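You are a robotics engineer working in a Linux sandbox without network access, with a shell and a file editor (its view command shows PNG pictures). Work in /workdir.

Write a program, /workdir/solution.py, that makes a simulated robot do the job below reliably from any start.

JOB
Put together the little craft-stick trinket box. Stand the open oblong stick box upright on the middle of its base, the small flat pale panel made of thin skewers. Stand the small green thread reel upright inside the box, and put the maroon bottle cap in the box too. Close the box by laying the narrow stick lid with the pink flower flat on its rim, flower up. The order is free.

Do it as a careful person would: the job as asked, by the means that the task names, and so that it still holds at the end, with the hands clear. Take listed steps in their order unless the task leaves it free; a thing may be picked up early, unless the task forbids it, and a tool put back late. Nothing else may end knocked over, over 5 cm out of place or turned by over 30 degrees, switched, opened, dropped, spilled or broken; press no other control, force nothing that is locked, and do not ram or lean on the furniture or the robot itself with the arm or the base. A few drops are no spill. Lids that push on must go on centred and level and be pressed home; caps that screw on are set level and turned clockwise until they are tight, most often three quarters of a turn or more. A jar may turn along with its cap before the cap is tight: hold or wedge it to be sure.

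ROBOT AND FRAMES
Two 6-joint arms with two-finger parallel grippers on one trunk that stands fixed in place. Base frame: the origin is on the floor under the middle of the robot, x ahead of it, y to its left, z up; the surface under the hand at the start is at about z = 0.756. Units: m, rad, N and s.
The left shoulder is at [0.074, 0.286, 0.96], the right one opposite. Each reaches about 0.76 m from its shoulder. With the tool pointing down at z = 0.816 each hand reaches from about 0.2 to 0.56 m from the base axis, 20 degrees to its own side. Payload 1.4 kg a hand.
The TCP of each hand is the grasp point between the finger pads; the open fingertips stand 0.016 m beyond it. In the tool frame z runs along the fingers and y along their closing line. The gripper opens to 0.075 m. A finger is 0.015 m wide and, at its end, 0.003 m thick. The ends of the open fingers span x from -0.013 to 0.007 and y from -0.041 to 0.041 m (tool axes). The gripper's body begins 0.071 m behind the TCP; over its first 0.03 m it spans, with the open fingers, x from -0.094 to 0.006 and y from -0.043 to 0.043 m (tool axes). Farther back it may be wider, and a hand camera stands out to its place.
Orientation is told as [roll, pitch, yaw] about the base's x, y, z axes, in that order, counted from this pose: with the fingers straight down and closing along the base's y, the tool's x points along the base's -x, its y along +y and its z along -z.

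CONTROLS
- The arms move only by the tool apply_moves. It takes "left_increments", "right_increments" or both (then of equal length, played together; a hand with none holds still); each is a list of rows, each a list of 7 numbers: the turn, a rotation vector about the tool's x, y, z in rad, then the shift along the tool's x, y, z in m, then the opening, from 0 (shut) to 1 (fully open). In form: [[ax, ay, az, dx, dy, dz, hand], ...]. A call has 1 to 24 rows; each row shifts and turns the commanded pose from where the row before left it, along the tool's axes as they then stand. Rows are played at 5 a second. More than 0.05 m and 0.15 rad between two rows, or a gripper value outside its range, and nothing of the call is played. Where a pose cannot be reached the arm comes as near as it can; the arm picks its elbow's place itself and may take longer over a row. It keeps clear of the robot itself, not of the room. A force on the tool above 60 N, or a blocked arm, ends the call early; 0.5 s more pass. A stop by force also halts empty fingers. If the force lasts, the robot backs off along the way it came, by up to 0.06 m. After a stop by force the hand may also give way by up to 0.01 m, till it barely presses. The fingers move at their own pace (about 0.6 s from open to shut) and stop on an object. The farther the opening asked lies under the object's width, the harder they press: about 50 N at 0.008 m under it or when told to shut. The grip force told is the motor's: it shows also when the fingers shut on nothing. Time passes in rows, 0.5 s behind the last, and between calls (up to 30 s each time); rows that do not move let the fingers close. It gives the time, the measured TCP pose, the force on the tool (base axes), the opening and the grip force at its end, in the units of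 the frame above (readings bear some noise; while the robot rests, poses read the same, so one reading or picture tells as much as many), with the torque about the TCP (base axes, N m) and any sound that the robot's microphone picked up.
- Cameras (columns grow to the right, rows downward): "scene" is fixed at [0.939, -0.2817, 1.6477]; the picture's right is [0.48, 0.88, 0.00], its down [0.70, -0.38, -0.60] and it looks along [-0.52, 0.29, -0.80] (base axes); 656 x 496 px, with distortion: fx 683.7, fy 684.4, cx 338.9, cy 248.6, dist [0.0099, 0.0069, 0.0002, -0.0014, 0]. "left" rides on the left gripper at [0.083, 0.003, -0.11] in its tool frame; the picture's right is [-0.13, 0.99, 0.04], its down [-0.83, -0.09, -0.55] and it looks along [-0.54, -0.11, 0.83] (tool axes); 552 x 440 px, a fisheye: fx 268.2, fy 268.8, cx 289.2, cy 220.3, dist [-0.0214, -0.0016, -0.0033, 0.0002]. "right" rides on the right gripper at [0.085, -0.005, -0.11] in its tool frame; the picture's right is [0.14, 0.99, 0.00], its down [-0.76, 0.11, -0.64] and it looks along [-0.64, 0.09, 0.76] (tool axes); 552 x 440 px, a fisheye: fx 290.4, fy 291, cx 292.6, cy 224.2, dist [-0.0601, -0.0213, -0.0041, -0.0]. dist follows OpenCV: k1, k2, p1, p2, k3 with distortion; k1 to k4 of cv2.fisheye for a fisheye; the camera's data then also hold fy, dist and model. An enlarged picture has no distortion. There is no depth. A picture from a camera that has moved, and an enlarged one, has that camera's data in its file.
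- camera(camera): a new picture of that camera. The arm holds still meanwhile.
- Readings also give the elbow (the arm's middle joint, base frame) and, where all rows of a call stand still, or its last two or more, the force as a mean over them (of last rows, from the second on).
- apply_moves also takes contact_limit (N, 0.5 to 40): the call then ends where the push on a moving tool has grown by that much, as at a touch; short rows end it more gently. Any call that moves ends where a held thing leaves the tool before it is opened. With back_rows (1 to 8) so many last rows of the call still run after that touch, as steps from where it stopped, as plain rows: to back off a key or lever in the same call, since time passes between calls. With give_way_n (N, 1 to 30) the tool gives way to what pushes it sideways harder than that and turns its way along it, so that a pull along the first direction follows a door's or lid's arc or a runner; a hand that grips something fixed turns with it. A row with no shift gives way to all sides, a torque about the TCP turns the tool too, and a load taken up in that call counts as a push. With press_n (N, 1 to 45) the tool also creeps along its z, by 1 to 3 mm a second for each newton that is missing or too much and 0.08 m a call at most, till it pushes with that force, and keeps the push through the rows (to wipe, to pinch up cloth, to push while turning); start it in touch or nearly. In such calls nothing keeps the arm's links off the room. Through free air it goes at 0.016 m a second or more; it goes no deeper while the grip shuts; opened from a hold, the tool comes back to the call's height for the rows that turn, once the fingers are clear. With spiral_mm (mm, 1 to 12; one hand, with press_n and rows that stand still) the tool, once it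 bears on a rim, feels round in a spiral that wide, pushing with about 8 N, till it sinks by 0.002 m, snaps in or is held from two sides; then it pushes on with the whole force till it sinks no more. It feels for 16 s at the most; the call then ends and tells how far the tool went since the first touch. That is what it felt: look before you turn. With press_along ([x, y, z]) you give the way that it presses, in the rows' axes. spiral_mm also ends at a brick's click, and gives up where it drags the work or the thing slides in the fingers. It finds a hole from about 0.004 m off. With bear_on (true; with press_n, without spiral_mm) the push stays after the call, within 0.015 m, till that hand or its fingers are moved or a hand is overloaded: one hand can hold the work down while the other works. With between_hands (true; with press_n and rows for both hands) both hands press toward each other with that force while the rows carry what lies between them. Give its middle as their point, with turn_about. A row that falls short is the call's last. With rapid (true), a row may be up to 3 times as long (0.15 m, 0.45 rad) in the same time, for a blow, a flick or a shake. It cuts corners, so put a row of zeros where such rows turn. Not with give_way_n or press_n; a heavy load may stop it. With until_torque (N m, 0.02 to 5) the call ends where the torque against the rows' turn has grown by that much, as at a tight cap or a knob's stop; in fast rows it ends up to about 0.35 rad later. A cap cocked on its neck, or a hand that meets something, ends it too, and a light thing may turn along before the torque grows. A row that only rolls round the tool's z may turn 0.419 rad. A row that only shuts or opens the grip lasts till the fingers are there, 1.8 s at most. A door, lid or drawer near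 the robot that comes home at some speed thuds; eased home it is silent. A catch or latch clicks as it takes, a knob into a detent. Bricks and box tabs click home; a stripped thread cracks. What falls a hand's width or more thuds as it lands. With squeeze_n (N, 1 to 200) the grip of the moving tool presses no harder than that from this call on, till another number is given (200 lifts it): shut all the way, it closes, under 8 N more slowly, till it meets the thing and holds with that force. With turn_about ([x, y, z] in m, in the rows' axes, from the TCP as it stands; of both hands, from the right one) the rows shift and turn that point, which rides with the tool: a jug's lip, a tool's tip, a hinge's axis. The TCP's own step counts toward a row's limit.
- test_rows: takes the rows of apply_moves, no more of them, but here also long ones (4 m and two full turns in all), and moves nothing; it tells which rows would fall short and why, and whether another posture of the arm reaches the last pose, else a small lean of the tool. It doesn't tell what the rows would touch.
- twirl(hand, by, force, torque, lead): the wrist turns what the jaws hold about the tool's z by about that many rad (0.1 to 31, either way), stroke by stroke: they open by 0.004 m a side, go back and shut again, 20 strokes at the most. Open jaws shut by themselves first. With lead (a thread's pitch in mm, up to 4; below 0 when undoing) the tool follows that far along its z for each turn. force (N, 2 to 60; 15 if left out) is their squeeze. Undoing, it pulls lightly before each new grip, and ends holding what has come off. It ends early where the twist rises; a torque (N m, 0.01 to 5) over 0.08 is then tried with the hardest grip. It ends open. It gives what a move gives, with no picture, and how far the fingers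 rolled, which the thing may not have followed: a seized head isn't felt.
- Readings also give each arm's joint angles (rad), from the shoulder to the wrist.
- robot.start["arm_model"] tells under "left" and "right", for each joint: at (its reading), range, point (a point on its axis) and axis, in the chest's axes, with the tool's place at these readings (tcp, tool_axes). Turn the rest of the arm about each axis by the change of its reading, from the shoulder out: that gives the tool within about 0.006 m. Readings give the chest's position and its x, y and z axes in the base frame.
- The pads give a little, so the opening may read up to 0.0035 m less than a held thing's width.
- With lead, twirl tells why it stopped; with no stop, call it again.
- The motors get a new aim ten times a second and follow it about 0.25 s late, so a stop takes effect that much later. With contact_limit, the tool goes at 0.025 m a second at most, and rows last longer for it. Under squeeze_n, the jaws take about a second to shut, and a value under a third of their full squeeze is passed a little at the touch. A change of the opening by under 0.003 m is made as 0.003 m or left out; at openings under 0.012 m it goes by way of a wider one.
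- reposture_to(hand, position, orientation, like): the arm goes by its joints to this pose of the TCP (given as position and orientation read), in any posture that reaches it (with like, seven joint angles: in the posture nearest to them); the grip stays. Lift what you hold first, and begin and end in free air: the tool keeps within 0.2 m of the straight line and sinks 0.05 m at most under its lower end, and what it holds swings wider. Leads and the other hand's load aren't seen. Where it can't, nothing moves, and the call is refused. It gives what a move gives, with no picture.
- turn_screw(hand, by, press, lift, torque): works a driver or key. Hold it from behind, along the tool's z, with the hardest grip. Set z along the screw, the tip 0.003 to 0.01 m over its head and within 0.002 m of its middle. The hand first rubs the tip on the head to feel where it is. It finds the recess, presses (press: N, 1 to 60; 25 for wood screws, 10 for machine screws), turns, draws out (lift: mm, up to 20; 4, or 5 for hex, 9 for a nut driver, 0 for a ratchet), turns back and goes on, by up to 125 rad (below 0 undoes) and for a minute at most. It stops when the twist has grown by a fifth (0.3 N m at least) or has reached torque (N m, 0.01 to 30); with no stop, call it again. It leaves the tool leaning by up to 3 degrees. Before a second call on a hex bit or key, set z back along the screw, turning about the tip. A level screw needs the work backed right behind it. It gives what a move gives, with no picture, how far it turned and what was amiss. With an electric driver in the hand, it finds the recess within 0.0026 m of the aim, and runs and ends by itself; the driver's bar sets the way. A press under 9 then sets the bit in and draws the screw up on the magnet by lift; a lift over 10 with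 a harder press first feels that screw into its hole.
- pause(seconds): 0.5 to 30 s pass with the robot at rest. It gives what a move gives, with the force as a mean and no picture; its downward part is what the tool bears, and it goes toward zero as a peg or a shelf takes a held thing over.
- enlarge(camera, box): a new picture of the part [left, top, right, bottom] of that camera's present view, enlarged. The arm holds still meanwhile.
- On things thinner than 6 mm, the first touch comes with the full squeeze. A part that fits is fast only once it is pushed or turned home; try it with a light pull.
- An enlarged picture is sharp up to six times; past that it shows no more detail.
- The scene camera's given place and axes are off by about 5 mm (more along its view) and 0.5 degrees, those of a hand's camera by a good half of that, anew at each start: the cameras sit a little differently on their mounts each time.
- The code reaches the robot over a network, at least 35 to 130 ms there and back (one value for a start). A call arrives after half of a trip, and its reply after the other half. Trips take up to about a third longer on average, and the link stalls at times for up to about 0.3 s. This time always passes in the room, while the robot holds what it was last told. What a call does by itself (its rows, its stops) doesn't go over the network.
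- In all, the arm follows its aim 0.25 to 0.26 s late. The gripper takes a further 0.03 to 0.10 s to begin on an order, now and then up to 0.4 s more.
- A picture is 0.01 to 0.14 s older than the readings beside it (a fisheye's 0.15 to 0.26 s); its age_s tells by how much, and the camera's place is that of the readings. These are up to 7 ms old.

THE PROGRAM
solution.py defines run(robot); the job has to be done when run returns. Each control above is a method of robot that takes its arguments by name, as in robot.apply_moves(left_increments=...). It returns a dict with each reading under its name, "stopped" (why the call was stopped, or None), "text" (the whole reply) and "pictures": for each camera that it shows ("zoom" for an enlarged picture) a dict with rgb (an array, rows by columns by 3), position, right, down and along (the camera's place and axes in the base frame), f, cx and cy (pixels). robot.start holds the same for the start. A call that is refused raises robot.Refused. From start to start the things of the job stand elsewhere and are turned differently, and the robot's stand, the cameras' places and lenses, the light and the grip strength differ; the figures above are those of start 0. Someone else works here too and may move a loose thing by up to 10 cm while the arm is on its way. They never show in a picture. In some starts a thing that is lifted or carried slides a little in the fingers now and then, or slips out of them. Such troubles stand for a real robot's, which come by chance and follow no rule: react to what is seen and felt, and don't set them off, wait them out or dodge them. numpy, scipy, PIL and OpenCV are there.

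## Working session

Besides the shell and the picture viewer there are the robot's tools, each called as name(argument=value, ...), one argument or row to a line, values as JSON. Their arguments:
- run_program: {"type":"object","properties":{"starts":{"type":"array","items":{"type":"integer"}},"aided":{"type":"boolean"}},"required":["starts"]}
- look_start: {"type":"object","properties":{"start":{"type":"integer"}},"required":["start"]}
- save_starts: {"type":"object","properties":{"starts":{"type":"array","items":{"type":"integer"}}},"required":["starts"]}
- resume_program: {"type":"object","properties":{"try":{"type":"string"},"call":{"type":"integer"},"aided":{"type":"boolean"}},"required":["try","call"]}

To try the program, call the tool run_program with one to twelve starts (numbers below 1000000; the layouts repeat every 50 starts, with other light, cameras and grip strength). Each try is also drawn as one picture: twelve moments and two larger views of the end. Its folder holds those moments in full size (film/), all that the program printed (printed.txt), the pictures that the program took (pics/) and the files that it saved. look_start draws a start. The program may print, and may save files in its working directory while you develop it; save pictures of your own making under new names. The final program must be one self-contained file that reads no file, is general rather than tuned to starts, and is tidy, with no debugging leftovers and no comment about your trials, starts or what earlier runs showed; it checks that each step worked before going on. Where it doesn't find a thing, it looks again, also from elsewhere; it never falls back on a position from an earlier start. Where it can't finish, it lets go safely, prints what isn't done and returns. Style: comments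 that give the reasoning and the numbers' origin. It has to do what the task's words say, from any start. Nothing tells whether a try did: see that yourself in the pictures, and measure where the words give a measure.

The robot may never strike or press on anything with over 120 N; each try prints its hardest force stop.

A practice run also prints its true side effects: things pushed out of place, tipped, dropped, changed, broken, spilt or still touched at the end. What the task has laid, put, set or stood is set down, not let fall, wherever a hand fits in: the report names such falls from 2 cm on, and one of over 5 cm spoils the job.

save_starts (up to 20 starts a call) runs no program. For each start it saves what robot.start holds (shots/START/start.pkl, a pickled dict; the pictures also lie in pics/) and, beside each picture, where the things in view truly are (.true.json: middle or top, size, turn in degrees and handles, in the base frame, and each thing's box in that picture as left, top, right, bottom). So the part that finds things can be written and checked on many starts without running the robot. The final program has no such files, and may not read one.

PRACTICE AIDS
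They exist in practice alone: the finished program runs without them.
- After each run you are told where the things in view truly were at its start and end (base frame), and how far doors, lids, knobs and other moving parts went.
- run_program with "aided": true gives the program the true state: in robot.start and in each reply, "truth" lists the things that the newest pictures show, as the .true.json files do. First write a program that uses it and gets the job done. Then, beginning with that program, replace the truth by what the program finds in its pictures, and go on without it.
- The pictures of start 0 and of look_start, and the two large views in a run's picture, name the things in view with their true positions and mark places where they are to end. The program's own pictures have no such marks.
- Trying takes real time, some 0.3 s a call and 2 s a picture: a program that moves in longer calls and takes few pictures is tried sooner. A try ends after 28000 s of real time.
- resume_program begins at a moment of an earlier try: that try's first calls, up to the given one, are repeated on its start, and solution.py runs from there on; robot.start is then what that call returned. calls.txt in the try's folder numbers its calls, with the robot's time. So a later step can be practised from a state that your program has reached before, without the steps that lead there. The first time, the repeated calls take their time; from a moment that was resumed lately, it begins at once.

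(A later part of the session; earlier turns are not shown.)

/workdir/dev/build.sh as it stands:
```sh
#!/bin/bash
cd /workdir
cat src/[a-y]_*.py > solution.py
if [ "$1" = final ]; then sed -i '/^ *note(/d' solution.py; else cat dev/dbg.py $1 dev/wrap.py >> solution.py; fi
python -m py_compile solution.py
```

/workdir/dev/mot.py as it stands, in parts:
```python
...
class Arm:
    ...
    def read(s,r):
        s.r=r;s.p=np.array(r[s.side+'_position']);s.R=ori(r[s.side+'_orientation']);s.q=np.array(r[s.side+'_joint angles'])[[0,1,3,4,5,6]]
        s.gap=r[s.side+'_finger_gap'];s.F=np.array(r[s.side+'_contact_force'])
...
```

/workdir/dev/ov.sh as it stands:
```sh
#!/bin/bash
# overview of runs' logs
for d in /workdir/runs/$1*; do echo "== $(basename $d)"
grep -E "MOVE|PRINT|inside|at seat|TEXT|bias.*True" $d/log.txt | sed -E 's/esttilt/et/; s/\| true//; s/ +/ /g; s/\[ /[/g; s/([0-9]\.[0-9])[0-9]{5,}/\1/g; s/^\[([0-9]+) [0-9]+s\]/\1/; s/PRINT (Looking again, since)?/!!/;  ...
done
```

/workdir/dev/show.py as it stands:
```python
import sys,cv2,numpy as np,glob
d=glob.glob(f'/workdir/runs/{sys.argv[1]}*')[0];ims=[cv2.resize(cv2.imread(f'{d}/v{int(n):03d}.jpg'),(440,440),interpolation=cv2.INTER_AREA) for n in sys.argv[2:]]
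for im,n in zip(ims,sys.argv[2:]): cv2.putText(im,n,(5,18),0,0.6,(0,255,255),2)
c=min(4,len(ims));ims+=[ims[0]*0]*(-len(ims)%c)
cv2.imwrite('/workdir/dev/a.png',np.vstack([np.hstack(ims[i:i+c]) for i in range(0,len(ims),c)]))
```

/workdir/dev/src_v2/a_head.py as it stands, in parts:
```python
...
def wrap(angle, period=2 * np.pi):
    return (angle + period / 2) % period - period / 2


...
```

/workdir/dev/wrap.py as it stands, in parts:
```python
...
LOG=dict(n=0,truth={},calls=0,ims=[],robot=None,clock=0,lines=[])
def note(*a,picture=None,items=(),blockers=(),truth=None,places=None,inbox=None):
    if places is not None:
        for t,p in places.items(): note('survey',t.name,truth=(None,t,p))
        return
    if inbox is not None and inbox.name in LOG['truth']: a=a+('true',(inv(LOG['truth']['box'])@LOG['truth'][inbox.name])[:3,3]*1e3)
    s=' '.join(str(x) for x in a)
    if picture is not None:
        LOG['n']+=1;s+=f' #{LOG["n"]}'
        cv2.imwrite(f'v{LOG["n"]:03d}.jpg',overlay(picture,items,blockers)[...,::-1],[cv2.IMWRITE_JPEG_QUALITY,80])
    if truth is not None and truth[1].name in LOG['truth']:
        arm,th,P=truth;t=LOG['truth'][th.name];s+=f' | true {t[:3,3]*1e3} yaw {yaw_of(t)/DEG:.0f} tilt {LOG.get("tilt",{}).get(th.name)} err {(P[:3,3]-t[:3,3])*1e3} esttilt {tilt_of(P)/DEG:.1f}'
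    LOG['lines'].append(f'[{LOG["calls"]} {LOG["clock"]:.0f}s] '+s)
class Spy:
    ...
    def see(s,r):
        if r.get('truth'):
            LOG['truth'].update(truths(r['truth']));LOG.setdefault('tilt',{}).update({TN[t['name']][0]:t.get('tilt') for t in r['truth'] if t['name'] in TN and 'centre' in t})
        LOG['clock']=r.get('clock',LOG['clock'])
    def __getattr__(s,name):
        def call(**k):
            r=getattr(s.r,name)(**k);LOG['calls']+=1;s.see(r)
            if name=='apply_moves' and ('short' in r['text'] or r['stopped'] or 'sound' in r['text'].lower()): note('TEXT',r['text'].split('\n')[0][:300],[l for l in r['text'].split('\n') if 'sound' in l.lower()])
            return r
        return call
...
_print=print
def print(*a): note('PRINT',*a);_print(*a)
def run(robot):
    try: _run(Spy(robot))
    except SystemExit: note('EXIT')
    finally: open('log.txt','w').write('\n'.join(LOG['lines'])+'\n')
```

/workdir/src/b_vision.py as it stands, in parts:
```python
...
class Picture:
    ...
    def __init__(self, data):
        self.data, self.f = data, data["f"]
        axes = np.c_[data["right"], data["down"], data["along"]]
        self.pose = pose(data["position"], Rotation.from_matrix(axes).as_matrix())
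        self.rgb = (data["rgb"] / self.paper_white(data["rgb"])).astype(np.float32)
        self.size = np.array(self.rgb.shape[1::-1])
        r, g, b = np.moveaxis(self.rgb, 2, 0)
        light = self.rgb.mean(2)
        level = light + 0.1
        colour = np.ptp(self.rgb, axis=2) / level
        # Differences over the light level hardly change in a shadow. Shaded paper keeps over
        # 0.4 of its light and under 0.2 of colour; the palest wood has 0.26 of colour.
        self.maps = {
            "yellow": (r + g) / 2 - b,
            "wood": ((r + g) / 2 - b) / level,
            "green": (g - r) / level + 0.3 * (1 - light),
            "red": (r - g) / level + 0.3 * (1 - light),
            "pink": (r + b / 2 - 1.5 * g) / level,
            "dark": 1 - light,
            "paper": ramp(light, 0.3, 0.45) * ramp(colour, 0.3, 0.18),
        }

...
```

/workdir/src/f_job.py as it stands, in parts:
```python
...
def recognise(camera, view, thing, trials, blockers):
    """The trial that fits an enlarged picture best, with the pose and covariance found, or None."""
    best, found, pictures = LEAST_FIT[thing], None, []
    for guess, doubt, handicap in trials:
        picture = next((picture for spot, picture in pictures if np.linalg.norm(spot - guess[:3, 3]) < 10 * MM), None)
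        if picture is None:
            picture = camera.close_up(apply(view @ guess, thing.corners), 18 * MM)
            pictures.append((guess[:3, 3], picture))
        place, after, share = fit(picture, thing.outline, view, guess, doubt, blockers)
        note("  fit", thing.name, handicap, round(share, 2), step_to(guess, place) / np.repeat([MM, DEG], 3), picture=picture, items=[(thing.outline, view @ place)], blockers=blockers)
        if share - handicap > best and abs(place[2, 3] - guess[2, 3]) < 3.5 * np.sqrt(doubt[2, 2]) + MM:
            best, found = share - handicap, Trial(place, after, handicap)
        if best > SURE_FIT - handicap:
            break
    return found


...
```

run_program(
  starts=[7,8,12],
  aided=true,
)

```text
start 7: the program crashed; ended at 107 s after 105 calls; force stops 0; side effects: maroon cap is still touched; picture: runs/018_start7/film.png
truly, at the start (base frame, m): stick box middle [0.498, -0.201, 0.774], turned -61.0 degrees; middle of the skewer panel, across the skewers top [0.513, -0.01, 0.758], turned 139.0 degrees; green thread reel middle [0.552, 0.2, 0.761], turned -28.0 degrees; stick box top [0.496, -0.202, 0.76], turned -57.0 degrees; maroon bottle cap middle [0.547, 0.324, 0.757], turned -65.0 degrees; flower lid middle [0.369, -0.16, 0.764], turned 112.0 degrees; peg lever middle [0.432, 0.097, 0.762], turned to -0.0 degrees (shut 0.0, open 16.0); clamping peg middle [0.433, 0.103, 0.755], turned -97.0 degrees; skewer panel middle [0.513, -0.01, 0.755], turned 139.0 degrees
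truly, at the end (base frame, m): stick box middle [0.456, -0.14, 0.774], turned 104.0 degrees; middle of the skewer panel, across the skewers top [0.513, -0.01, 0.758], turned 139.0 degrees; green thread reel middle [0.552, 0.2, 0.761], turned -28.0 degrees; stick box top [0.458, -0.139, 0.761], turned 108.0 degrees; maroon bottle cap middle [0.543, 0.325, 0.776], turned -78.0 degrees; flower lid middle [0.369, -0.16, 0.764], turned 112.0 degrees; turf offcut middle [0.794, 0.348, 0.755], turned -97.0 degrees; peg lever middle [0.432, 0.097, 0.762], turned to -0.0 degrees (shut 0.0, open 16.0); clamping peg middle [0.433, 0.103, 0.755], turned -97.0 degrees; rubber stamp middle [0.754, 0.528, 0.79], turned -114.0 degrees; cotton rag middle [0.574, 0.656, 0.752], its own corners [[0.431, 0.793, 0.753], [0.434, 0.533, 0.753], [0.699, 0.529, 0.752], [0.697, 0.788, 0.753]], 100% lying open; skewer panel middle [0.513, -0.01, 0.755], turned 139.0 degrees; pen stand with a star middle [0.716, 0.033, 0.793], turned -135.0 degrees; crumpled clear wrapper middle [0.884, 0.455, 0.755], its own corners [[0.846, 0.5, 0.751], [0.837, 0.42, 0.751], [0.921, 0.41, 0.751], [0.93, 0.49, 0.751]], 88% lying open; braided stick pot middle [0.828, 0.07, 0.878], turned -94.0 degrees; blank gift card middle [0.817, 0.663, 0.752], turned -71.0 degrees
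truly, parts that move: peg lever turns from 0 (shut) to 16 (open) degrees: -0 at the start, -0 to -0 on the way, -0 at the end
Traceback (most recent call last):
  File "solution.py", line 1645, in run
    try: _run(Spy(robot))
         ~~~~^^^^^^^^^^^^
  File "solution.py", line 1589, in run
    if job.round():
       ~~~~~~~~~^^
  File "solution.py", line 1562, in round
    self.put(move.arm, move.goal)
    ~~~~~~~~^^^^^^^^^^^^^^^^^^^^^
  File "solution.py", line 1448, in put
    seen = self.approach(arm, goal) if base else pose(arm.bias)
           ~~~~~~~~~~~~~^^^^^^^^^^^
  File "solution.py", line 1430, in approach
    hands = np.array([low] + [pose(point * MM) @ low for r in (30, 60, 90, 120) for point in ring((0, 0), r, 0, 12)])
                                   ~~~~~~^~~~
TypeError: can't multiply sequence by non-int of type 'float'

start 8: the program crashed; ended at 36 s after 38 calls; force stops 0; side effects: stick box is still touched; picture: runs/018_start8/film.png
truly, at the start (base frame, m): stick box middle [0.492, -0.031, 0.78], turned 8.0 degrees; middle of the skewer panel, across the skewers top [0.5, 0.082, 0.765], turned -81.0 degrees; green thread reel middle [0.515, 0.272, 0.768], turned 75.0 degrees; stick box top [0.493, -0.033, 0.767], turned 12.0 degrees; maroon bottle cap middle [0.475, 0.33, 0.764], turned 24.0 degrees; flower lid middle [0.344, -0.008, 0.771], turned -76.0 degrees; peg lever middle [0.347, 0.242, 0.768], turned to -0.0 degrees (shut 0.0, open 16.0); clamping peg middle [0.346, 0.249, 0.761], turned -84.0 degrees; skewer panel middle [0.5, 0.082, 0.761], turned -81.0 degrees; pen stand with a star middle [0.642, 0.213, 0.799], turned -136.0 degrees
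truly, at the end (base frame, m): stick box middle [0.489, -0.026, 0.793], turned 8.0 degrees; middle of the skewer panel, across the skewers top [0.5, 0.082, 0.765], turned -81.0 degrees; green thread reel middle [0.515, 0.272, 0.768], turned 75.0 degrees; stick box top [0.489, -0.029, 0.779], turned 12.0 degrees; maroon bottle cap middle [0.475, 0.33, 0.764], turned 24.0 degrees; flower lid middle [0.344, -0.008, 0.771], turned -76.0 degrees; skewer panel middle [0.5, 0.082, 0.761], turned -81.0 degrees; wood chip middle [0.692, -0.144, 0.836], turned -109.0 degrees; pen stand with a star middle [0.642, 0.213, 0.799], turned -136.0 degrees; square stick pot middle [0.731, 0.118, 0.781], turned -127.0 degrees; peg lever middle [0.347, 0.242, 0.768], turned to -0.0 degrees (shut 0.0, open 16.0); clamping peg middle [0.346, 0.249, 0.761], turned -84.0 degrees; green turf mat middle [0.805, -0.098, 0.831], turned -84.0 degrees; stick house frame middle [0.82, -0.071, 0.913], turned -79.0 degrees; striped stick panel middle [0.82, -0.071, 0.927], turned -79.0 degrees; craft stick middle [0.802, -0.226, 0.839], turned -126.0 degrees
truly, parts that move: peg lever turns from 0 (shut) to 16 (open) degrees: -0 at the start, -0 to -0 on the way, -0 at the end
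Traceback (most recent call last):
  File "solution.py", line 1645, in run
    try: _run(Spy(robot))
         ~~~~^^^^^^^^^^^^
  File "solution.py", line 1589, in run
    if job.round():
       ~~~~~~~~~^^
  File "solution.py", line 1562, in round
    self.put(move.arm, move.goal)
    ~~~~~~~~^^^^^^^^^^^^^^^^^^^^^
  File "solution.py", line 1448, in put
    seen = self.approach(arm, goal) if base else pose(arm.bias)
           ~~~~~~~~~~~~~^^^^^^^^^^^
  File "solution.py", line 1430, in approach
    hands = np.array([low] + [pose(point * MM) @ low for r in (30, 60, 90, 120) for point in ring((0, 0), r, 0, 12)])
                                   ~~~~~~^~~~
TypeError: can't multiply sequence by non-int of type 'float'

start 12: the program crashed; ended at 43 s after 40 calls; force stops 0; side effects: stick box is still touched; picture: runs/018_start12/film.png
truly, at the start (base frame, m): stick box middle [0.519, -0.017, 0.792], turned 49.0 degrees; middle of the skewer panel, across the skewers top [0.528, 0.133, 0.777], turned -94.0 degrees; green thread reel middle [0.479, 0.33, 0.78], turned -138.0 degrees; stick box top [0.522, -0.018, 0.779], turned 53.0 degrees; maroon bottle cap middle [0.336, 0.381, 0.776], turned -70.0 degrees; flower lid middle [0.403, 0.019, 0.783], turned -83.0 degrees; peg lever middle [0.41, 0.212, 0.781], turned to -0.0 degrees (shut 0.0, open 16.0); clamping peg middle [0.409, 0.218, 0.773], turned -85.0 degrees; skewer panel middle [0.528, 0.133, 0.773], turned -94.0 degrees
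truly, at the end (base frame, m): stick box middle [0.518, -0.014, 0.805], turned 49.0 degrees; middle of the skewer panel, across the skewers top [0.528, 0.133, 0.777], turned -94.0 degrees; green thread reel middle [0.479, 0.33, 0.78], turned -138.0 degrees; stick box top [0.52, -0.015, 0.792], turned 53.0 degrees; maroon bottle cap middle [0.336, 0.381, 0.776], turned -70.0 degrees; flower lid middle [0.403, 0.019, 0.783], turned -83.0 degrees; skewer panel middle [0.528, 0.133, 0.773], turned -94.0 degrees; pen stand with a star middle [0.704, 0.168, 0.812], turned -53.0 degrees; peg lever middle [0.41, 0.212, 0.781], turned to -0.0 degrees (shut 0.0, open 16.0); clamping peg middle [0.409, 0.218, 0.773], turned -85.0 degrees; square stick pot middle [0.789, 0.074, 0.793], turned -130.0 degrees; wood chip middle [0.748, -0.182, 0.848], turned -110.0 degrees; green turf mat middle [0.862, -0.139, 0.843], turned -85.0 degrees; braided stick pot middle [0.798, 0.232, 0.897], turned -71.0 degrees; small brown stand middle [0.855, 0.192, 0.807], turned -103.0 degrees; olive lattice basket middle [0.848, 0.198, 0.867], turned -103.0 degrees
truly, parts that move: peg lever turns from 0 (shut) to 16 (open) degrees: -0 at the start, -0 to -0 on the way, -0 at the end
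Traceback (most recent call last):
  File "solution.py", line 1645, in run
    try: _run(Spy(robot))
         ~~~~^^^^^^^^^^^^
  File "solution.py", line 1589, in run
    if job.round():
       ~~~~~~~~~^^
  File "solution.py", line 1562, in round
    self.put(move.arm, move.goal)
    ~~~~~~~~^^^^^^^^^^^^^^^^^^^^^
  File "solution.py", line 1448, in put
    seen = self.approach(arm, goal) if base else pose(arm.bias)
           ~~~~~~~~~~~~~^^^^^^^^^^^
  File "solution.py", line 1430, in approach
    hands = np.array([low] + [pose(point * MM) @ low for r in (30, 60, 90, 120) for point in ring((0, 0), r, 0, 12)])
                                   ~~~~~~^~~~
TypeError: can't multiply sequence by non-int of type 'float'
```

```bash
cd /workdir; sed -i 's/\[pose(point \* MM) @ low for r in (30, 60, 90, 120) for point in ring((0, 0), r, 0, 12)\]/[pose(point) @ low for r in (0.03, 0.06, 0.09, 0.12) for point in ring((0, 0), r, 0, 12)]/' src/f_job.py
python - <<'E'
s=open('/workdir/dev/wrap.py').read()
s=s.replace("    except SystemExit: note('EXIT')\n","    except SystemExit: note('EXIT')\n    except Exception:\n        import traceback;print('CRASH',' / '.join(traceback.format_exc().split('\\n')[-5:]))\n")
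s=s.replace("def print(*a): note('PRINT',*a);_print(*a)","def print(*a):\n    note('PRINT',*a)\n    if not str(a[0]).startswith('Looking'): _print(*a)")
open('/workdir/dev/wrap.py','w').write(s)
E
dev/build.sh
```

```text
(no output)
```

run_program(
  starts=[12],
  aided=true,
)

```text
start 12: the program ran to its end; ended at 413 s after 556 calls; force stops 0; side effects: none; picture: runs/019_start12/film.png
truly, at the start (base frame, m): stick box middle [0.519, -0.017, 0.792], turned 49.0 degrees; middle of the skewer panel, across the skewers top [0.528, 0.133, 0.777], turned -94.0 degrees; green thread reel middle [0.479, 0.33, 0.78], turned -138.0 degrees; stick box top [0.522, -0.018, 0.779], turned 53.0 degrees; maroon bottle cap middle [0.336, 0.381, 0.776], turned -70.0 degrees; flower lid middle [0.403, 0.019, 0.783], turned -83.0 degrees; peg lever middle [0.41, 0.212, 0.781], turned to -0.0 degrees (shut 0.0, open 16.0); clamping peg middle [0.409, 0.218, 0.773], turned -85.0 degrees; skewer panel middle [0.528, 0.133, 0.773], turned -94.0 degrees
truly, at the end (base frame, m): stick box middle [0.528, 0.133, 0.799], turned 169.0 degrees; middle of the skewer panel, across the skewers top [0.528, 0.133, 0.777], turned -94.0 degrees; green thread reel middle [0.509, 0.138, 0.796], turned -145.0 degrees; stick box top [0.529, 0.136, 0.786], turned 173.0 degrees; maroon bottle cap middle [0.549, 0.134, 0.792], turned 179.0 degrees; flower lid middle [0.527, 0.137, 0.835], turned 178.0 degrees; cotton rag middle [0.433, 0.76, 0.771], its own corners [[0.265, 0.865, 0.771], [0.322, 0.611, 0.772], [0.583, 0.663, 0.77], [0.526, 0.916, 0.772]], 100% lying open
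truly, parts that move: peg lever turns from 0 (shut) to 16 (open) degrees: -0 at the start, -0 to -0 on the way, -0 at the end
The trinket box is put together.
```

```bash
cd /workdir; dev/ov.sh 019
```

```text
== 019_start12
10 MOVE box to panel left lean 30 c 10.1 [43.5 6.2 50.4]
70 seat -0.3 -0.6 -1.1 [525.9 134.5 777. ] yaw 171 tilt 3 err [1. 2. 1.2] et 1.5
89 MOVE cap to box left lean 30 c 2.8 [-6.3 -16.5 22.9]
184 seat 0. 1.7 -1.1 [548. 129. 786.] yaw 165 tilt 0 err [-0.2 7.7 -0.2] et 1.4
225 inside cap [-19.8 5.6 7.2] 9 true [-21.7 2.5 9. ]
225 MOVE cap to box left lean 20 c 4.2 [-3.6 -16.5 22.9]
309 seat -1.4 0.4 -0.7 [548. 135. 788.] yaw 177 tilt 3 err [0.7 1. -1.6] et 0.5
340 inside cap [-19.9 -0.8 9.2] 0 true [-22.1 -1.6 9. ]
340 MOVE reel to box left lean 20 c 3.6 [-3.6 0. 30.4]
415 seat -1.2 0.4 -0.4 [509. 138. 786.] yaw -145 tilt 0 err [-0.2 2.3 -1.5] et 2.0
446 inside reel [19.4 0.1 8.3] 0 true [18. -0. 9.]
451 inside cap [-20.4 1. 7.1] 8 true [-22.1 -1.6 9. ]
451 MOVE lid to box left lean 20 c 2.8 [30.4 6. 25.4]
531 seat 0.3 -0.1 -1.8 [528.1 140. 822. ] yaw 172 tilt 1 err [-1.2 -1. 0.8] et 0.5
556 !!The trinket box is put together.
```

View /workdir/runs/019_start12/film.png

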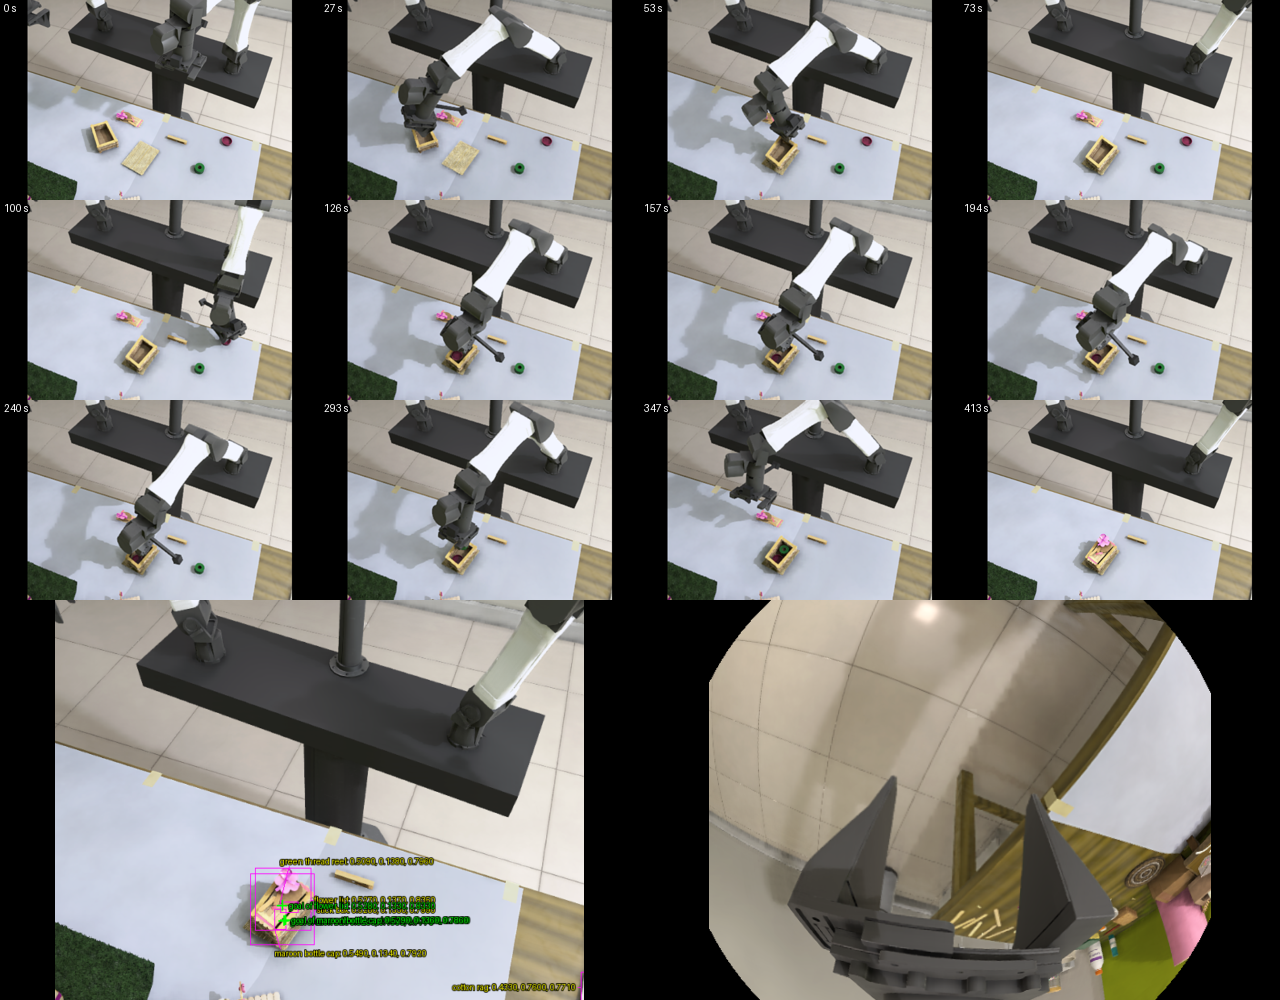

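```bash
cd /workdir; cat > dev/seg.sh <<'E'
#!/bin/bash
# part of a log: run from to [exclude regex]
awk -F'[[ ]' -v a=$2 -v b=$3 '$2>=a && $2<=b' /workdir/runs/$1/log.txt | grep -vE "${4:-NOTHING}" | sed -E 's/ +/ /g; s/\[ /[/g; s/esttilt/et/; s/\| true//; s/([0-9]\.[0-9][0-9])[0-9]{5,}/\1/g; s/^\[([0-9]+) [0-9]+s\]/\1/' | cut -c1-${5:-150}
E
chmod +x dev/seg.sh; dev/seg.sh 019_start12 205 225; dev/seg.sh 019_start12 438 451;  dev/seg.sh 019_start12 536 556
```

```text
206 fit lid 0 0.75 [4.1 4. 8.8 -0.3 0. -0.6] #132
207 fit lid 0 0.07 [0.1 0.4 -1.3 0. -0. -0.8] #133
208 fit lid 0 0.21 [-0.4 0.1 -1.1 0. -0. 4.6] #134
209 fit lid 0 0.15 [1. 0.2 -1. 0. 0. -2. ] #135
210 fit lid 0 0.16 [0.1 -1.2 1.2 -0. -0. -5.9] #136
211 fit lid 0 0.24 [-0.9 0.6 0.5 0. 0. 5.2] #137
211 fit lid 0.15 0.77 [2.1 2.5 5.7 -1.7 -0.1 0. ] #138
212 fit box 0 0.88 [8.4 4. 15.5 -0.1 0.2 0.2] #139
213 fit panel 0 0.89 [1. 1. 3.7 0. 0.1 -0. ] #140
214 fit reel 0 1.0 [6.1 1.9 8.3 -0.1 -0.1 -0. ] #141
215 fit cap 0 0.23 [-2.2 3.7 -0.2 0. 0. -0. ] #142
216 fit cap 0 0.0 [0.6 -2.9 -0.1 0. -0. 0. ] #143
216 survey panel  [528. 133.6 770. ] yaw -8 tilt 0 err [-15.5 -12.2 -10. ] et 0.0
216 survey box  [526.8 135.5 777. ] yaw 172 tilt 0 err [-11.8 -12.9 -10. ] et 0.0
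216 survey lid  [399.9 19.6 770. ] yaw -89 tilt 0 err [-12.8 -13.2 -10. ] et 0.0
216 survey reel  [479. 330. 770.] yaw -138 tilt 0 err [-12.9 -10.6 -10. ] et 0.0
218 calibrate left [-1.6 -2.6 2. ] 1.0 #144
219 search box [(0.71, [-2.0, 0.0]), (0.2, [-8.0, 50.0]), (0.19, [20.0, 74.0])] #145
220 fit box 0 0.92 [0.2 -1.7 0.9 -0. 0.4 0.2] #146
220 look box 0.52  [526.8 135.5 777. ] yaw 172 tilt 0 err [3.3 0.1 0.3] et 0.0
220 bias left [15.2 13. 10.3] shift [2.9 -2. 1.1] False
221 search cap [(0.74, [-18.0, 4.0]), (0.25, [-22.0, 18.0]), (0.25, [-26.0, 28.0])] #147
222 fit cap 0 0.55 [1. -0.3 -0.3 0. 0.1 0. ] #148
223 fit cap 0 0.03 [1.6 6. 0. -0. 0. -0. ] #149
224 fit cap 0 0.17 [-1.6 0.9 -0. -0. 0. -0. ] #150
225 fit cap 0 0.07 [4.5 0.2 0. 0. 0. -0. ] #151
225 fit cap 0.15 0.78 [1.6 -1.8 -1.8 -9.1 -0.5 0. ] #152
225 fit cap 0.15 0.06 [0.3 7.9 0.2 -0.4 0.3 0. ] #153
225 fit cap 0.15 0.11 [3.5 1.6 0.1 -0.3 0.2 -0. ] #154
225 fit cap 0.15 0.07 [2.8 -0. -0. 0.1 0.2 -0. ] #155
225 look cap 0.42  [548. 130. 786.] yaw 164 tilt 0 err [1. -2.6 -1.5] et 9.2
225 inside cap [-19.8 5.6 7.2] 9 true [-21.7 2.5 9. ]
225 fill plan: stay 7.8 move 11.8
225 MOVE cap to box left lean 20 gap 0.016 cost 4.2 [-3.6 -16.5 22.9]
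438 fit reel 0 0.2 [3.1 1.5 1.7 0. 0. -0. ] #292
439 fit cap 0 0.19 [-2.3 4.6 -0.3 -0. -0. 0. ] #293
440 fit cap 0 0.21 [-0.1 -1.4 0.3 0. 0. -0. ] #294
441 fit cap 0 0.05 [2.4 -3.2 -0. 0. 0. 0. ] #295
441 survey panel  [528. 133.6 770. ] yaw -8 tilt 0 err [-15.4 -12.2 -10. ] et 0.0
441 survey box  [526.8 135.5 777. ] yaw 172 tilt 0 err [-11.9 -12.9 -10. ] et 0.0
441 survey lid  [399.9 19.6 770. ] yaw -89 tilt 0 err [-12.8 -13.3 -10. ] et 0.0
443 search box [(0.75, [-4.0, -2.0]), (0.2, [-36.0, 16.0]), (0.21, [0.0, 52.0])] #296
444 fit box 0 0.92 [-0.7 -2.1 1.9 0.2 0.1 0.5] #297
444 look box 0.54  [526.8 135.5 777. ] yaw 172 tilt 0 err [3.8 0.3 0.6] et 0.0
444 bias left [15.7 13.1 10.6] shift [3.7 -1.1 2.2] False
445 search reel [(0.98, [16.0, 2.0]), (0.4, [26.0, 0.0]), (0.34, [28.0, -16.0])] #298
446 fit reel 0 1.0 [-3.1 2.3 -0.7 0. -0. 0. ] #299
446 look reel 0.72  [509. 138. 786.] yaw -145 tilt 0 err [2.4 0.2 -0.1] et 0.0
446 inside reel [19.4 0.1 8.3] 0 true [18. -0. 9.]
447 search cap [(0.72, [-20.0, -2.0]), (0.28, [-14.0, 10.0]), (0.24, [-26.0, 8.0])] #300
448 fit cap 0 0.53 [-1.1 -0.7 -0.5 0. 0.1 -0. ] #301
449 fit cap 0 0.05 [1.4 2. -0. 0. 0. 0. ] #302
450 fit cap 0 0.09 [-0.5 2.9 0. -0. -0. -0. ] #303
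451 fit cap 0 0.07 [2. 0.9 0. -0. 0. -0. ] #304
451 fit cap 0.15 0.8 [0.8 0.6 -5.2 9.6 -4.4 0. ] #305
451 fit cap 0.15 0.05 [1.3 2.7 -0.2 0.2 0.4 0. ] #306
451 fit cap 0.15 0.82 [-4.6 7.7 -1.9 -8.2 -1.5 0. ] #307
451 look cap 0.57  [549. 134. 786.] yaw 179 tilt 0 err [1.8 -2. -1.3] et 8.3
451 inside cap [-20.4 1. 7.1] 8 true [-22.1 -1.6 9. ]
451 MOVE lid to box left lean 20 gap 0.056 cost 2.8 [30.4 6. 25.4]
541 fit lid 0 0.64 [3.4 -0.2 14.8 -0.1 0.1 -4.5] #357
542 fit lid 0 0.41 [-2.4 -3.4 2.3 -0. 0. 3.6] #358
543 fit lid 0 0.17 [2.6 0.4 7.4 -0.1 0.1 6.4] #359
544 fit lid 0 0.21 [-0.2 0.8 0.2 0. -0. 4.2] #360
545 fit lid 0 0.09 [-1.4 -0.9 -0.7 0. -0. 0.3] #361
546 fit lid 0 0.35 [-3. -1.3 -1.7 -0. -0. 0.9] #362
546 fit lid 0.15 0.66 [1.9 -1.3 11.6 -1.9 2.1 -5. ] #363
546 fit lid 0.15 0.46 [-2.2 -2.9 3.8 1.1 3.8 2.2] #364
546 fit lid 0.15 0.14 [0.3 -0.3 0.5 -0. 5.4 5.4] #365
546 fit lid 0.15 0.21 [-0.6 0.7 0.2 1.8 4.7 2. ] #366
546 fit lid 0.15 0.12 [1.7 4.2 2.7 -5.7 8.2 4.5] #367
546 fit lid 0.15 0.35 [0.3 -2.1 -1.3 -7.9 -8.9 3.1] #368
547 fit box 0 0.68 [7. 4.4 15.8 -0.1 0.1 0.1] #369
547 fit box 0 0.44 [-1.1 2.2 2.9 -0. -0. -7.2] #370
547 fit box 0 0.68 [3.4 6.5 21.4 -0.2 0.1 -3.8] #371
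547 fit box 0 0.33 [-1.2 -2. -2.9 0. 0. 2.7] #372
548 fit box 0 0.21 [-3.1 -0.3 0. 0. 0. 0.3] #373
548 fit box 0 0.09 [-2.1 -0.9 1.4 0. 0. -1.8] #374
549 fit box 0 0.33 [1. 0.1 -0.3 0. 0. 1.1] #375
549 fit box 0 0.24 [-0.8 2.9 -0.1 -0. -0. -0.7] #376
549 fit box 0.15 0.75 [-1.1 -0.2 5.9 -2.4 3.6 -1. ] #377
550 fit panel 0 0.95 [1.6 1.1 4. 0. 0.1 0. ] #378
551 fit reel 0 0.22 [-0.1 -0.8 1.1 -0. -0. -0. ] #379
552 fit reel 0 0.15 [1.6 -0.9 0.5 0. 0. 0. ] #380
553 fit reel 0 0.17 [3.1 1.5 1.8 0. -0. -0. ] #381
554 fit cap 0 0.14 [-1.5 3.6 -0.4 0. 0. -0. ] #382
555 fit cap 0 0.21 [0.1 -1.4 0.3 0. 0. -0. ] #383
556 fit cap 0 0.1 [1.9 -1.6 -0.4 0. 0. -0. ] #384
556 survey panel  [528. 133.6 770. ] yaw -8 tilt 0 err [-15.4 -12.2 -10. ] et 0.0
556 survey box  [526.8 135.5 777. ] yaw 172 tilt 0 err [-11.6 -13. -10. ] et 0.0
556 survey lid  [528.1 140. 822. ] yaw 172 tilt 0 err [-14. -17.8 -11.2] et 0.0
556 PRINT The trinket box is put together.
```

```bash
cd /workdir; python dev/show.py 019_start12 148 152 301 305 357 369 146 299
```

```text
(no output)
```

View /workdir/dev/a.png

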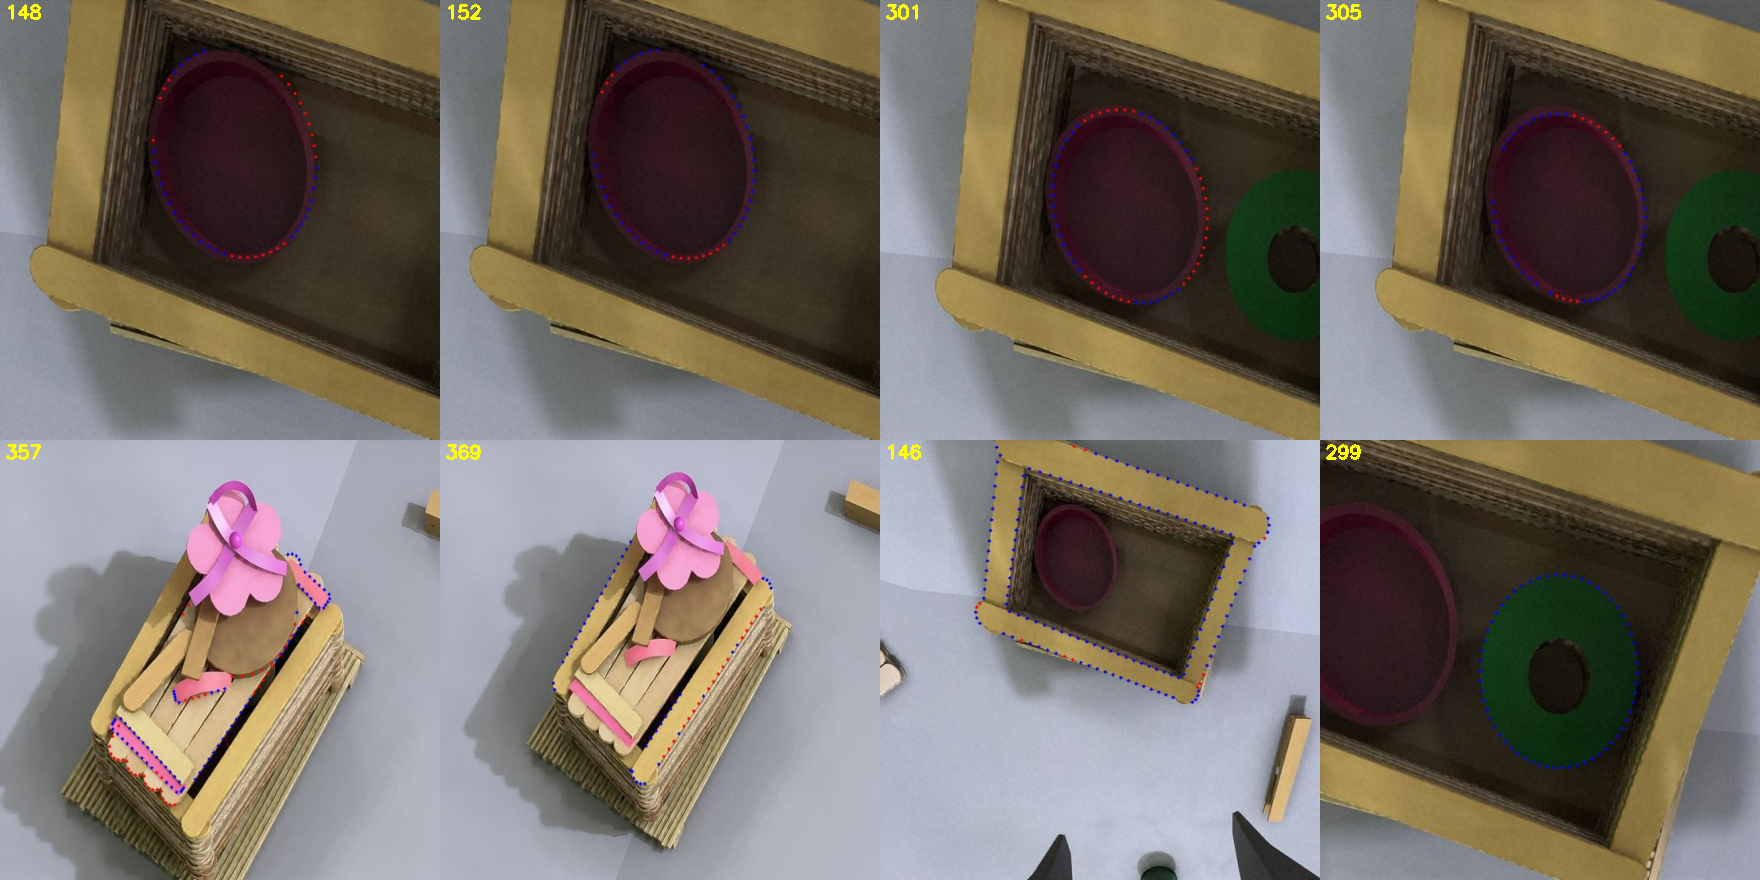

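```bash
cd /workdir; ls runs/019_start12/pics | sed -n '1,6p;200,203p'; cat runs/019_start12/pics/$(ls runs/019_start12/pics | grep zoom.json | head -1); du -sh runs/019_start12; df -h /workdir | tail -1
python - <<'E'
def sub(path,a,b):
    s=open(path).read();assert a in s,(path,a);open(path,'w').write(s.replace(a,b,1))
P='dev/wrap.py'
sub(P,"places=None,inbox=None):","places=None,inbox=None,trial=None):")
sub(P,"        cv2.imwrite(f'v{LOG","        if trial: LOG.setdefault('fits',{})[LOG['n']]=dict(data={k:v for k,v in picture.data.items() if k!='rgb'},trial=trial,blockers=blockers,args=a,truth=dict(LOG['truth']))\n        cv2.imwrite(f'v{LOG")
sub(P,"s.see(r)\n            if name","s.see(r)\n            for p in r.get('pictures',{}).values(): p['call']=LOG['calls'];p['cam']=k.get('camera')\n            if name")
sub(P,"+'\\n')","+'\\n');pickle.dump(LOG.get('fits'),open('fits.pkl','wb'))")
sub('src/f_job.py',"items=[(thing.outline, view @ place)], blockers=blockers)","items=[(thing.outline, view @ place)], blockers=blockers, trial=(thing.name, view, guess, doubt, place))")
sub('src/b_vision.py','"red": (r - g) / level + 0.3 * (1 - light),','"red": (r + b / 2 - 1.5 * g) / level + 0.3 * (1 - light),')
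E
dev/build.sh
```

```text
000_left.json
000_left.png
000_right.json
000_right.png
000_scene.json
000_scene.png
178_zoom.png
180_zoom.json
180_zoom.png
181_zoom.json
{"position": [0.8825, 0.3685, 1.6321], "right": [-0.4378, 0.8991, 0.0], "down": [0.7012, 0.3415, -0.6259], "along": [-0.5627, -0.274, -0.7799], "f": 3688.5, "cx": 718.8, "cy": 3.0, "age_s": 0.033}168M	runs/019_start12
/dev/vda        252G  2.1G   80G   3% /
```

run_program(
  starts=[7,8,0,3],
  aided=true,
)

```text
start 7: the program ran to its end; ended at 727 s after 880 calls; force stops 0; side effects: none; picture: runs/020_start7/film.png
truly, at the start (base frame, m): stick box middle [0.498, -0.201, 0.774], turned -61.0 degrees; middle of the skewer panel, across the skewers top [0.513, -0.01, 0.758], turned 139.0 degrees; green thread reel middle [0.552, 0.2, 0.761], turned -28.0 degrees; stick box top [0.496, -0.202, 0.76], turned -57.0 degrees; maroon bottle cap middle [0.547, 0.324, 0.757], turned -65.0 degrees; flower lid middle [0.369, -0.16, 0.764], turned 112.0 degrees; peg lever middle [0.432, 0.097, 0.762], turned to -0.0 degrees (shut 0.0, open 16.0); clamping peg middle [0.433, 0.103, 0.755], turned -97.0 degrees; skewer panel middle [0.513, -0.01, 0.755], turned 139.0 degrees
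truly, at the end (base frame, m): stick box middle [0.509, -0.006, 0.781], turned 43.0 degrees; middle of the skewer panel, across the skewers top [0.51, -0.006, 0.758], turned 138.0 degrees; green thread reel middle [0.526, -0.002, 0.777], turned -163.0 degrees; stick box top [0.511, -0.008, 0.767], turned 47.0 degrees; maroon bottle cap middle [0.501, -0.027, 0.773], turned -136.0 degrees; flower lid middle [0.514, -0.008, 0.817], turned 53.0 degrees
truly, parts that move: peg lever turns from 0 (shut) to 16 (open) degrees: -0 at the start, -0 to -0 on the way, -0 at the end
The trinket box is put together.

start 8: the program ran to its end; ended at 405 s after 524 calls; force stops 0; side effects: none; picture: runs/020_start8/film.png
truly, at the start (base frame, m): stick box middle [0.492, -0.031, 0.78], turned 8.0 degrees; middle of the skewer panel, across the skewers top [0.5, 0.082, 0.765], turned -81.0 degrees; green thread reel middle [0.515, 0.272, 0.768], turned 75.0 degrees; stick box top [0.493, -0.033, 0.767], turned 12.0 degrees; maroon bottle cap middle [0.475, 0.33, 0.764], turned 24.0 degrees; flower lid middle [0.344, -0.008, 0.771], turned -76.0 degrees; peg lever middle [0.347, 0.242, 0.768], turned to -0.0 degrees (shut 0.0, open 16.0); clamping peg middle [0.346, 0.249, 0.761], turned -84.0 degrees; skewer panel middle [0.5, 0.082, 0.761], turned -81.0 degrees; pen stand with a star middle [0.642, 0.213, 0.799], turned -136.0 degrees
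truly, at the end (base frame, m): stick box middle [0.498, 0.089, 0.787], turned 2.0 degrees; middle of the skewer panel, across the skewers top [0.5, 0.082, 0.765], turned -81.0 degrees; green thread reel middle [0.515, 0.088, 0.784], turned 82.0 degrees; stick box top [0.498, 0.086, 0.774], turned 6.0 degrees; maroon bottle cap middle [0.478, 0.083, 0.78], turned -67.0 degrees; flower lid middle [0.497, 0.087, 0.823], turned -169.0 degrees; cotton rag middle [0.359, 0.792, 0.758], its own corners [[0.188, 0.893, 0.759], [0.251, 0.64, 0.76], [0.51, 0.698, 0.758], [0.448, 0.95, 0.76]], 100% lying open; peg lever middle [0.347, 0.242, 0.768], turned to -0.0 degrees (shut 0.0, open 16.0); clamping peg middle [0.346, 0.249, 0.761], turned -84.0 degrees
truly, parts that move: peg lever turns from 0 (shut) to 16 (open) degrees: -0 at the start, -0 to -0 on the way, -0 at the end
Giving up, since the cap is not to be found.
Not done: the box does not stand on the middle of its base.
Not done: the cap is not in its place in the box.
Not done: the reel is not in its place in the box.
Not done: the lid does not lie flat on the box.

start 0: the program ran to its end; ended at 641 s after 850 calls; force stops 0; side effects: none; picture: runs/020_start0/film.png
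truly, at the start (base frame, m): stick box middle [0.518, -0.142, 0.779], turned -9.0 degrees; middle of the skewer panel, across the skewers top [0.555, -0.019, 0.763], turned -154.0 degrees; green thread reel middle [0.405, 0.151, 0.766], turned 107.0 degrees; stick box top [0.518, -0.145, 0.765], turned -5.0 degrees; maroon bottle cap middle [0.538, 0.262, 0.762], turned -120.0 degrees; flower lid middle [0.381, -0.241, 0.769], turned 95.0 degrees; peg lever middle [0.443, 0.069, 0.767], turned to -0.0 degrees (shut 0.0, open 16.0); clamping peg middle [0.444, 0.075, 0.76], turned -96.0 degrees; skewer panel middle [0.555, -0.019, 0.76], turned -154.0 degrees
truly, at the end (base frame, m): stick box middle [0.553, -0.018, 0.786], turned 109.0 degrees; green thread reel middle [0.548, 0.002, 0.782], turned 37.0 degrees; stick box top [0.555, -0.017, 0.772], turned 113.0 degrees; maroon bottle cap middle [0.565, -0.036, 0.778], turned -117.0 degrees; flower lid middle [0.561, -0.021, 0.821], turned 118.0 degrees
truly, parts that move: peg lever turns from 0 (shut) to 16 (open) degrees: -0 at the start, -0 to -0 on the way, -0 at the end
Giving up, since no hand can take the lid where it belongs.
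Not done: the lid does not lie flat on the box.

start 3: the program ran to its end; ended at 549 s after 672 calls; force stops 0; side effects: none; picture: runs/020_start3/film.png
truly, at the start (base frame, m): stick box middle [0.598, -0.145, 0.787], turned -128.0 degrees; middle of the skewer panel, across the skewers top [0.489, -0.009, 0.772], turned -13.0 degrees; green thread reel middle [0.493, 0.164, 0.775], turned 42.0 degrees; stick box top [0.596, -0.144, 0.774], turned -124.0 degrees; maroon bottle cap middle [0.399, 0.294, 0.771], turned -178.0 degrees; flower lid middle [0.482, -0.222, 0.778], turned 77.0 degrees; peg lever middle [0.447, 0.095, 0.775], turned to -0.0 degrees (shut 0.0, open 16.0); clamping peg middle [0.447, 0.102, 0.768], turned -84.0 degrees; skewer panel middle [0.489, -0.009, 0.768], turned -13.0 degrees
truly, at the end (base frame, m): stick box middle [0.489, -0.008, 0.794], turned -110.0 degrees; middle of the skewer panel, across the skewers top [0.489, -0.009, 0.772], turned -13.0 degrees; green thread reel middle [0.477, -0.026, 0.791], turned 70.0 degrees; stick box top [0.486, -0.007, 0.781], turned -105.0 degrees; maroon bottle cap middle [0.494, 0.012, 0.787], turned 166.0 degrees; flower lid middle [0.484, -0.008, 0.83], turned -101.0 degrees; cotton rag middle [0.408, 0.749, 0.765], its own corners [[0.238, 0.851, 0.766], [0.3, 0.598, 0.767], [0.559, 0.654, 0.765], [0.498, 0.906, 0.767]], 100% lying open
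truly, parts that move: peg lever turns from 0 (shut) to 16 (open) degrees: -0 at the start, -0 to -0 on the way, -0 at the end; bead box lid turns from 0 (shut) to 150 (open) degrees: -0 at the start, -0 to -0 on the way, -0 at the end
Giving up, since the reel is not to be found.
Not done: the cap is not in its place in the box.
Not done: the reel is not in its place in the box.
Not done: the lid does not lie flat on the box.
```

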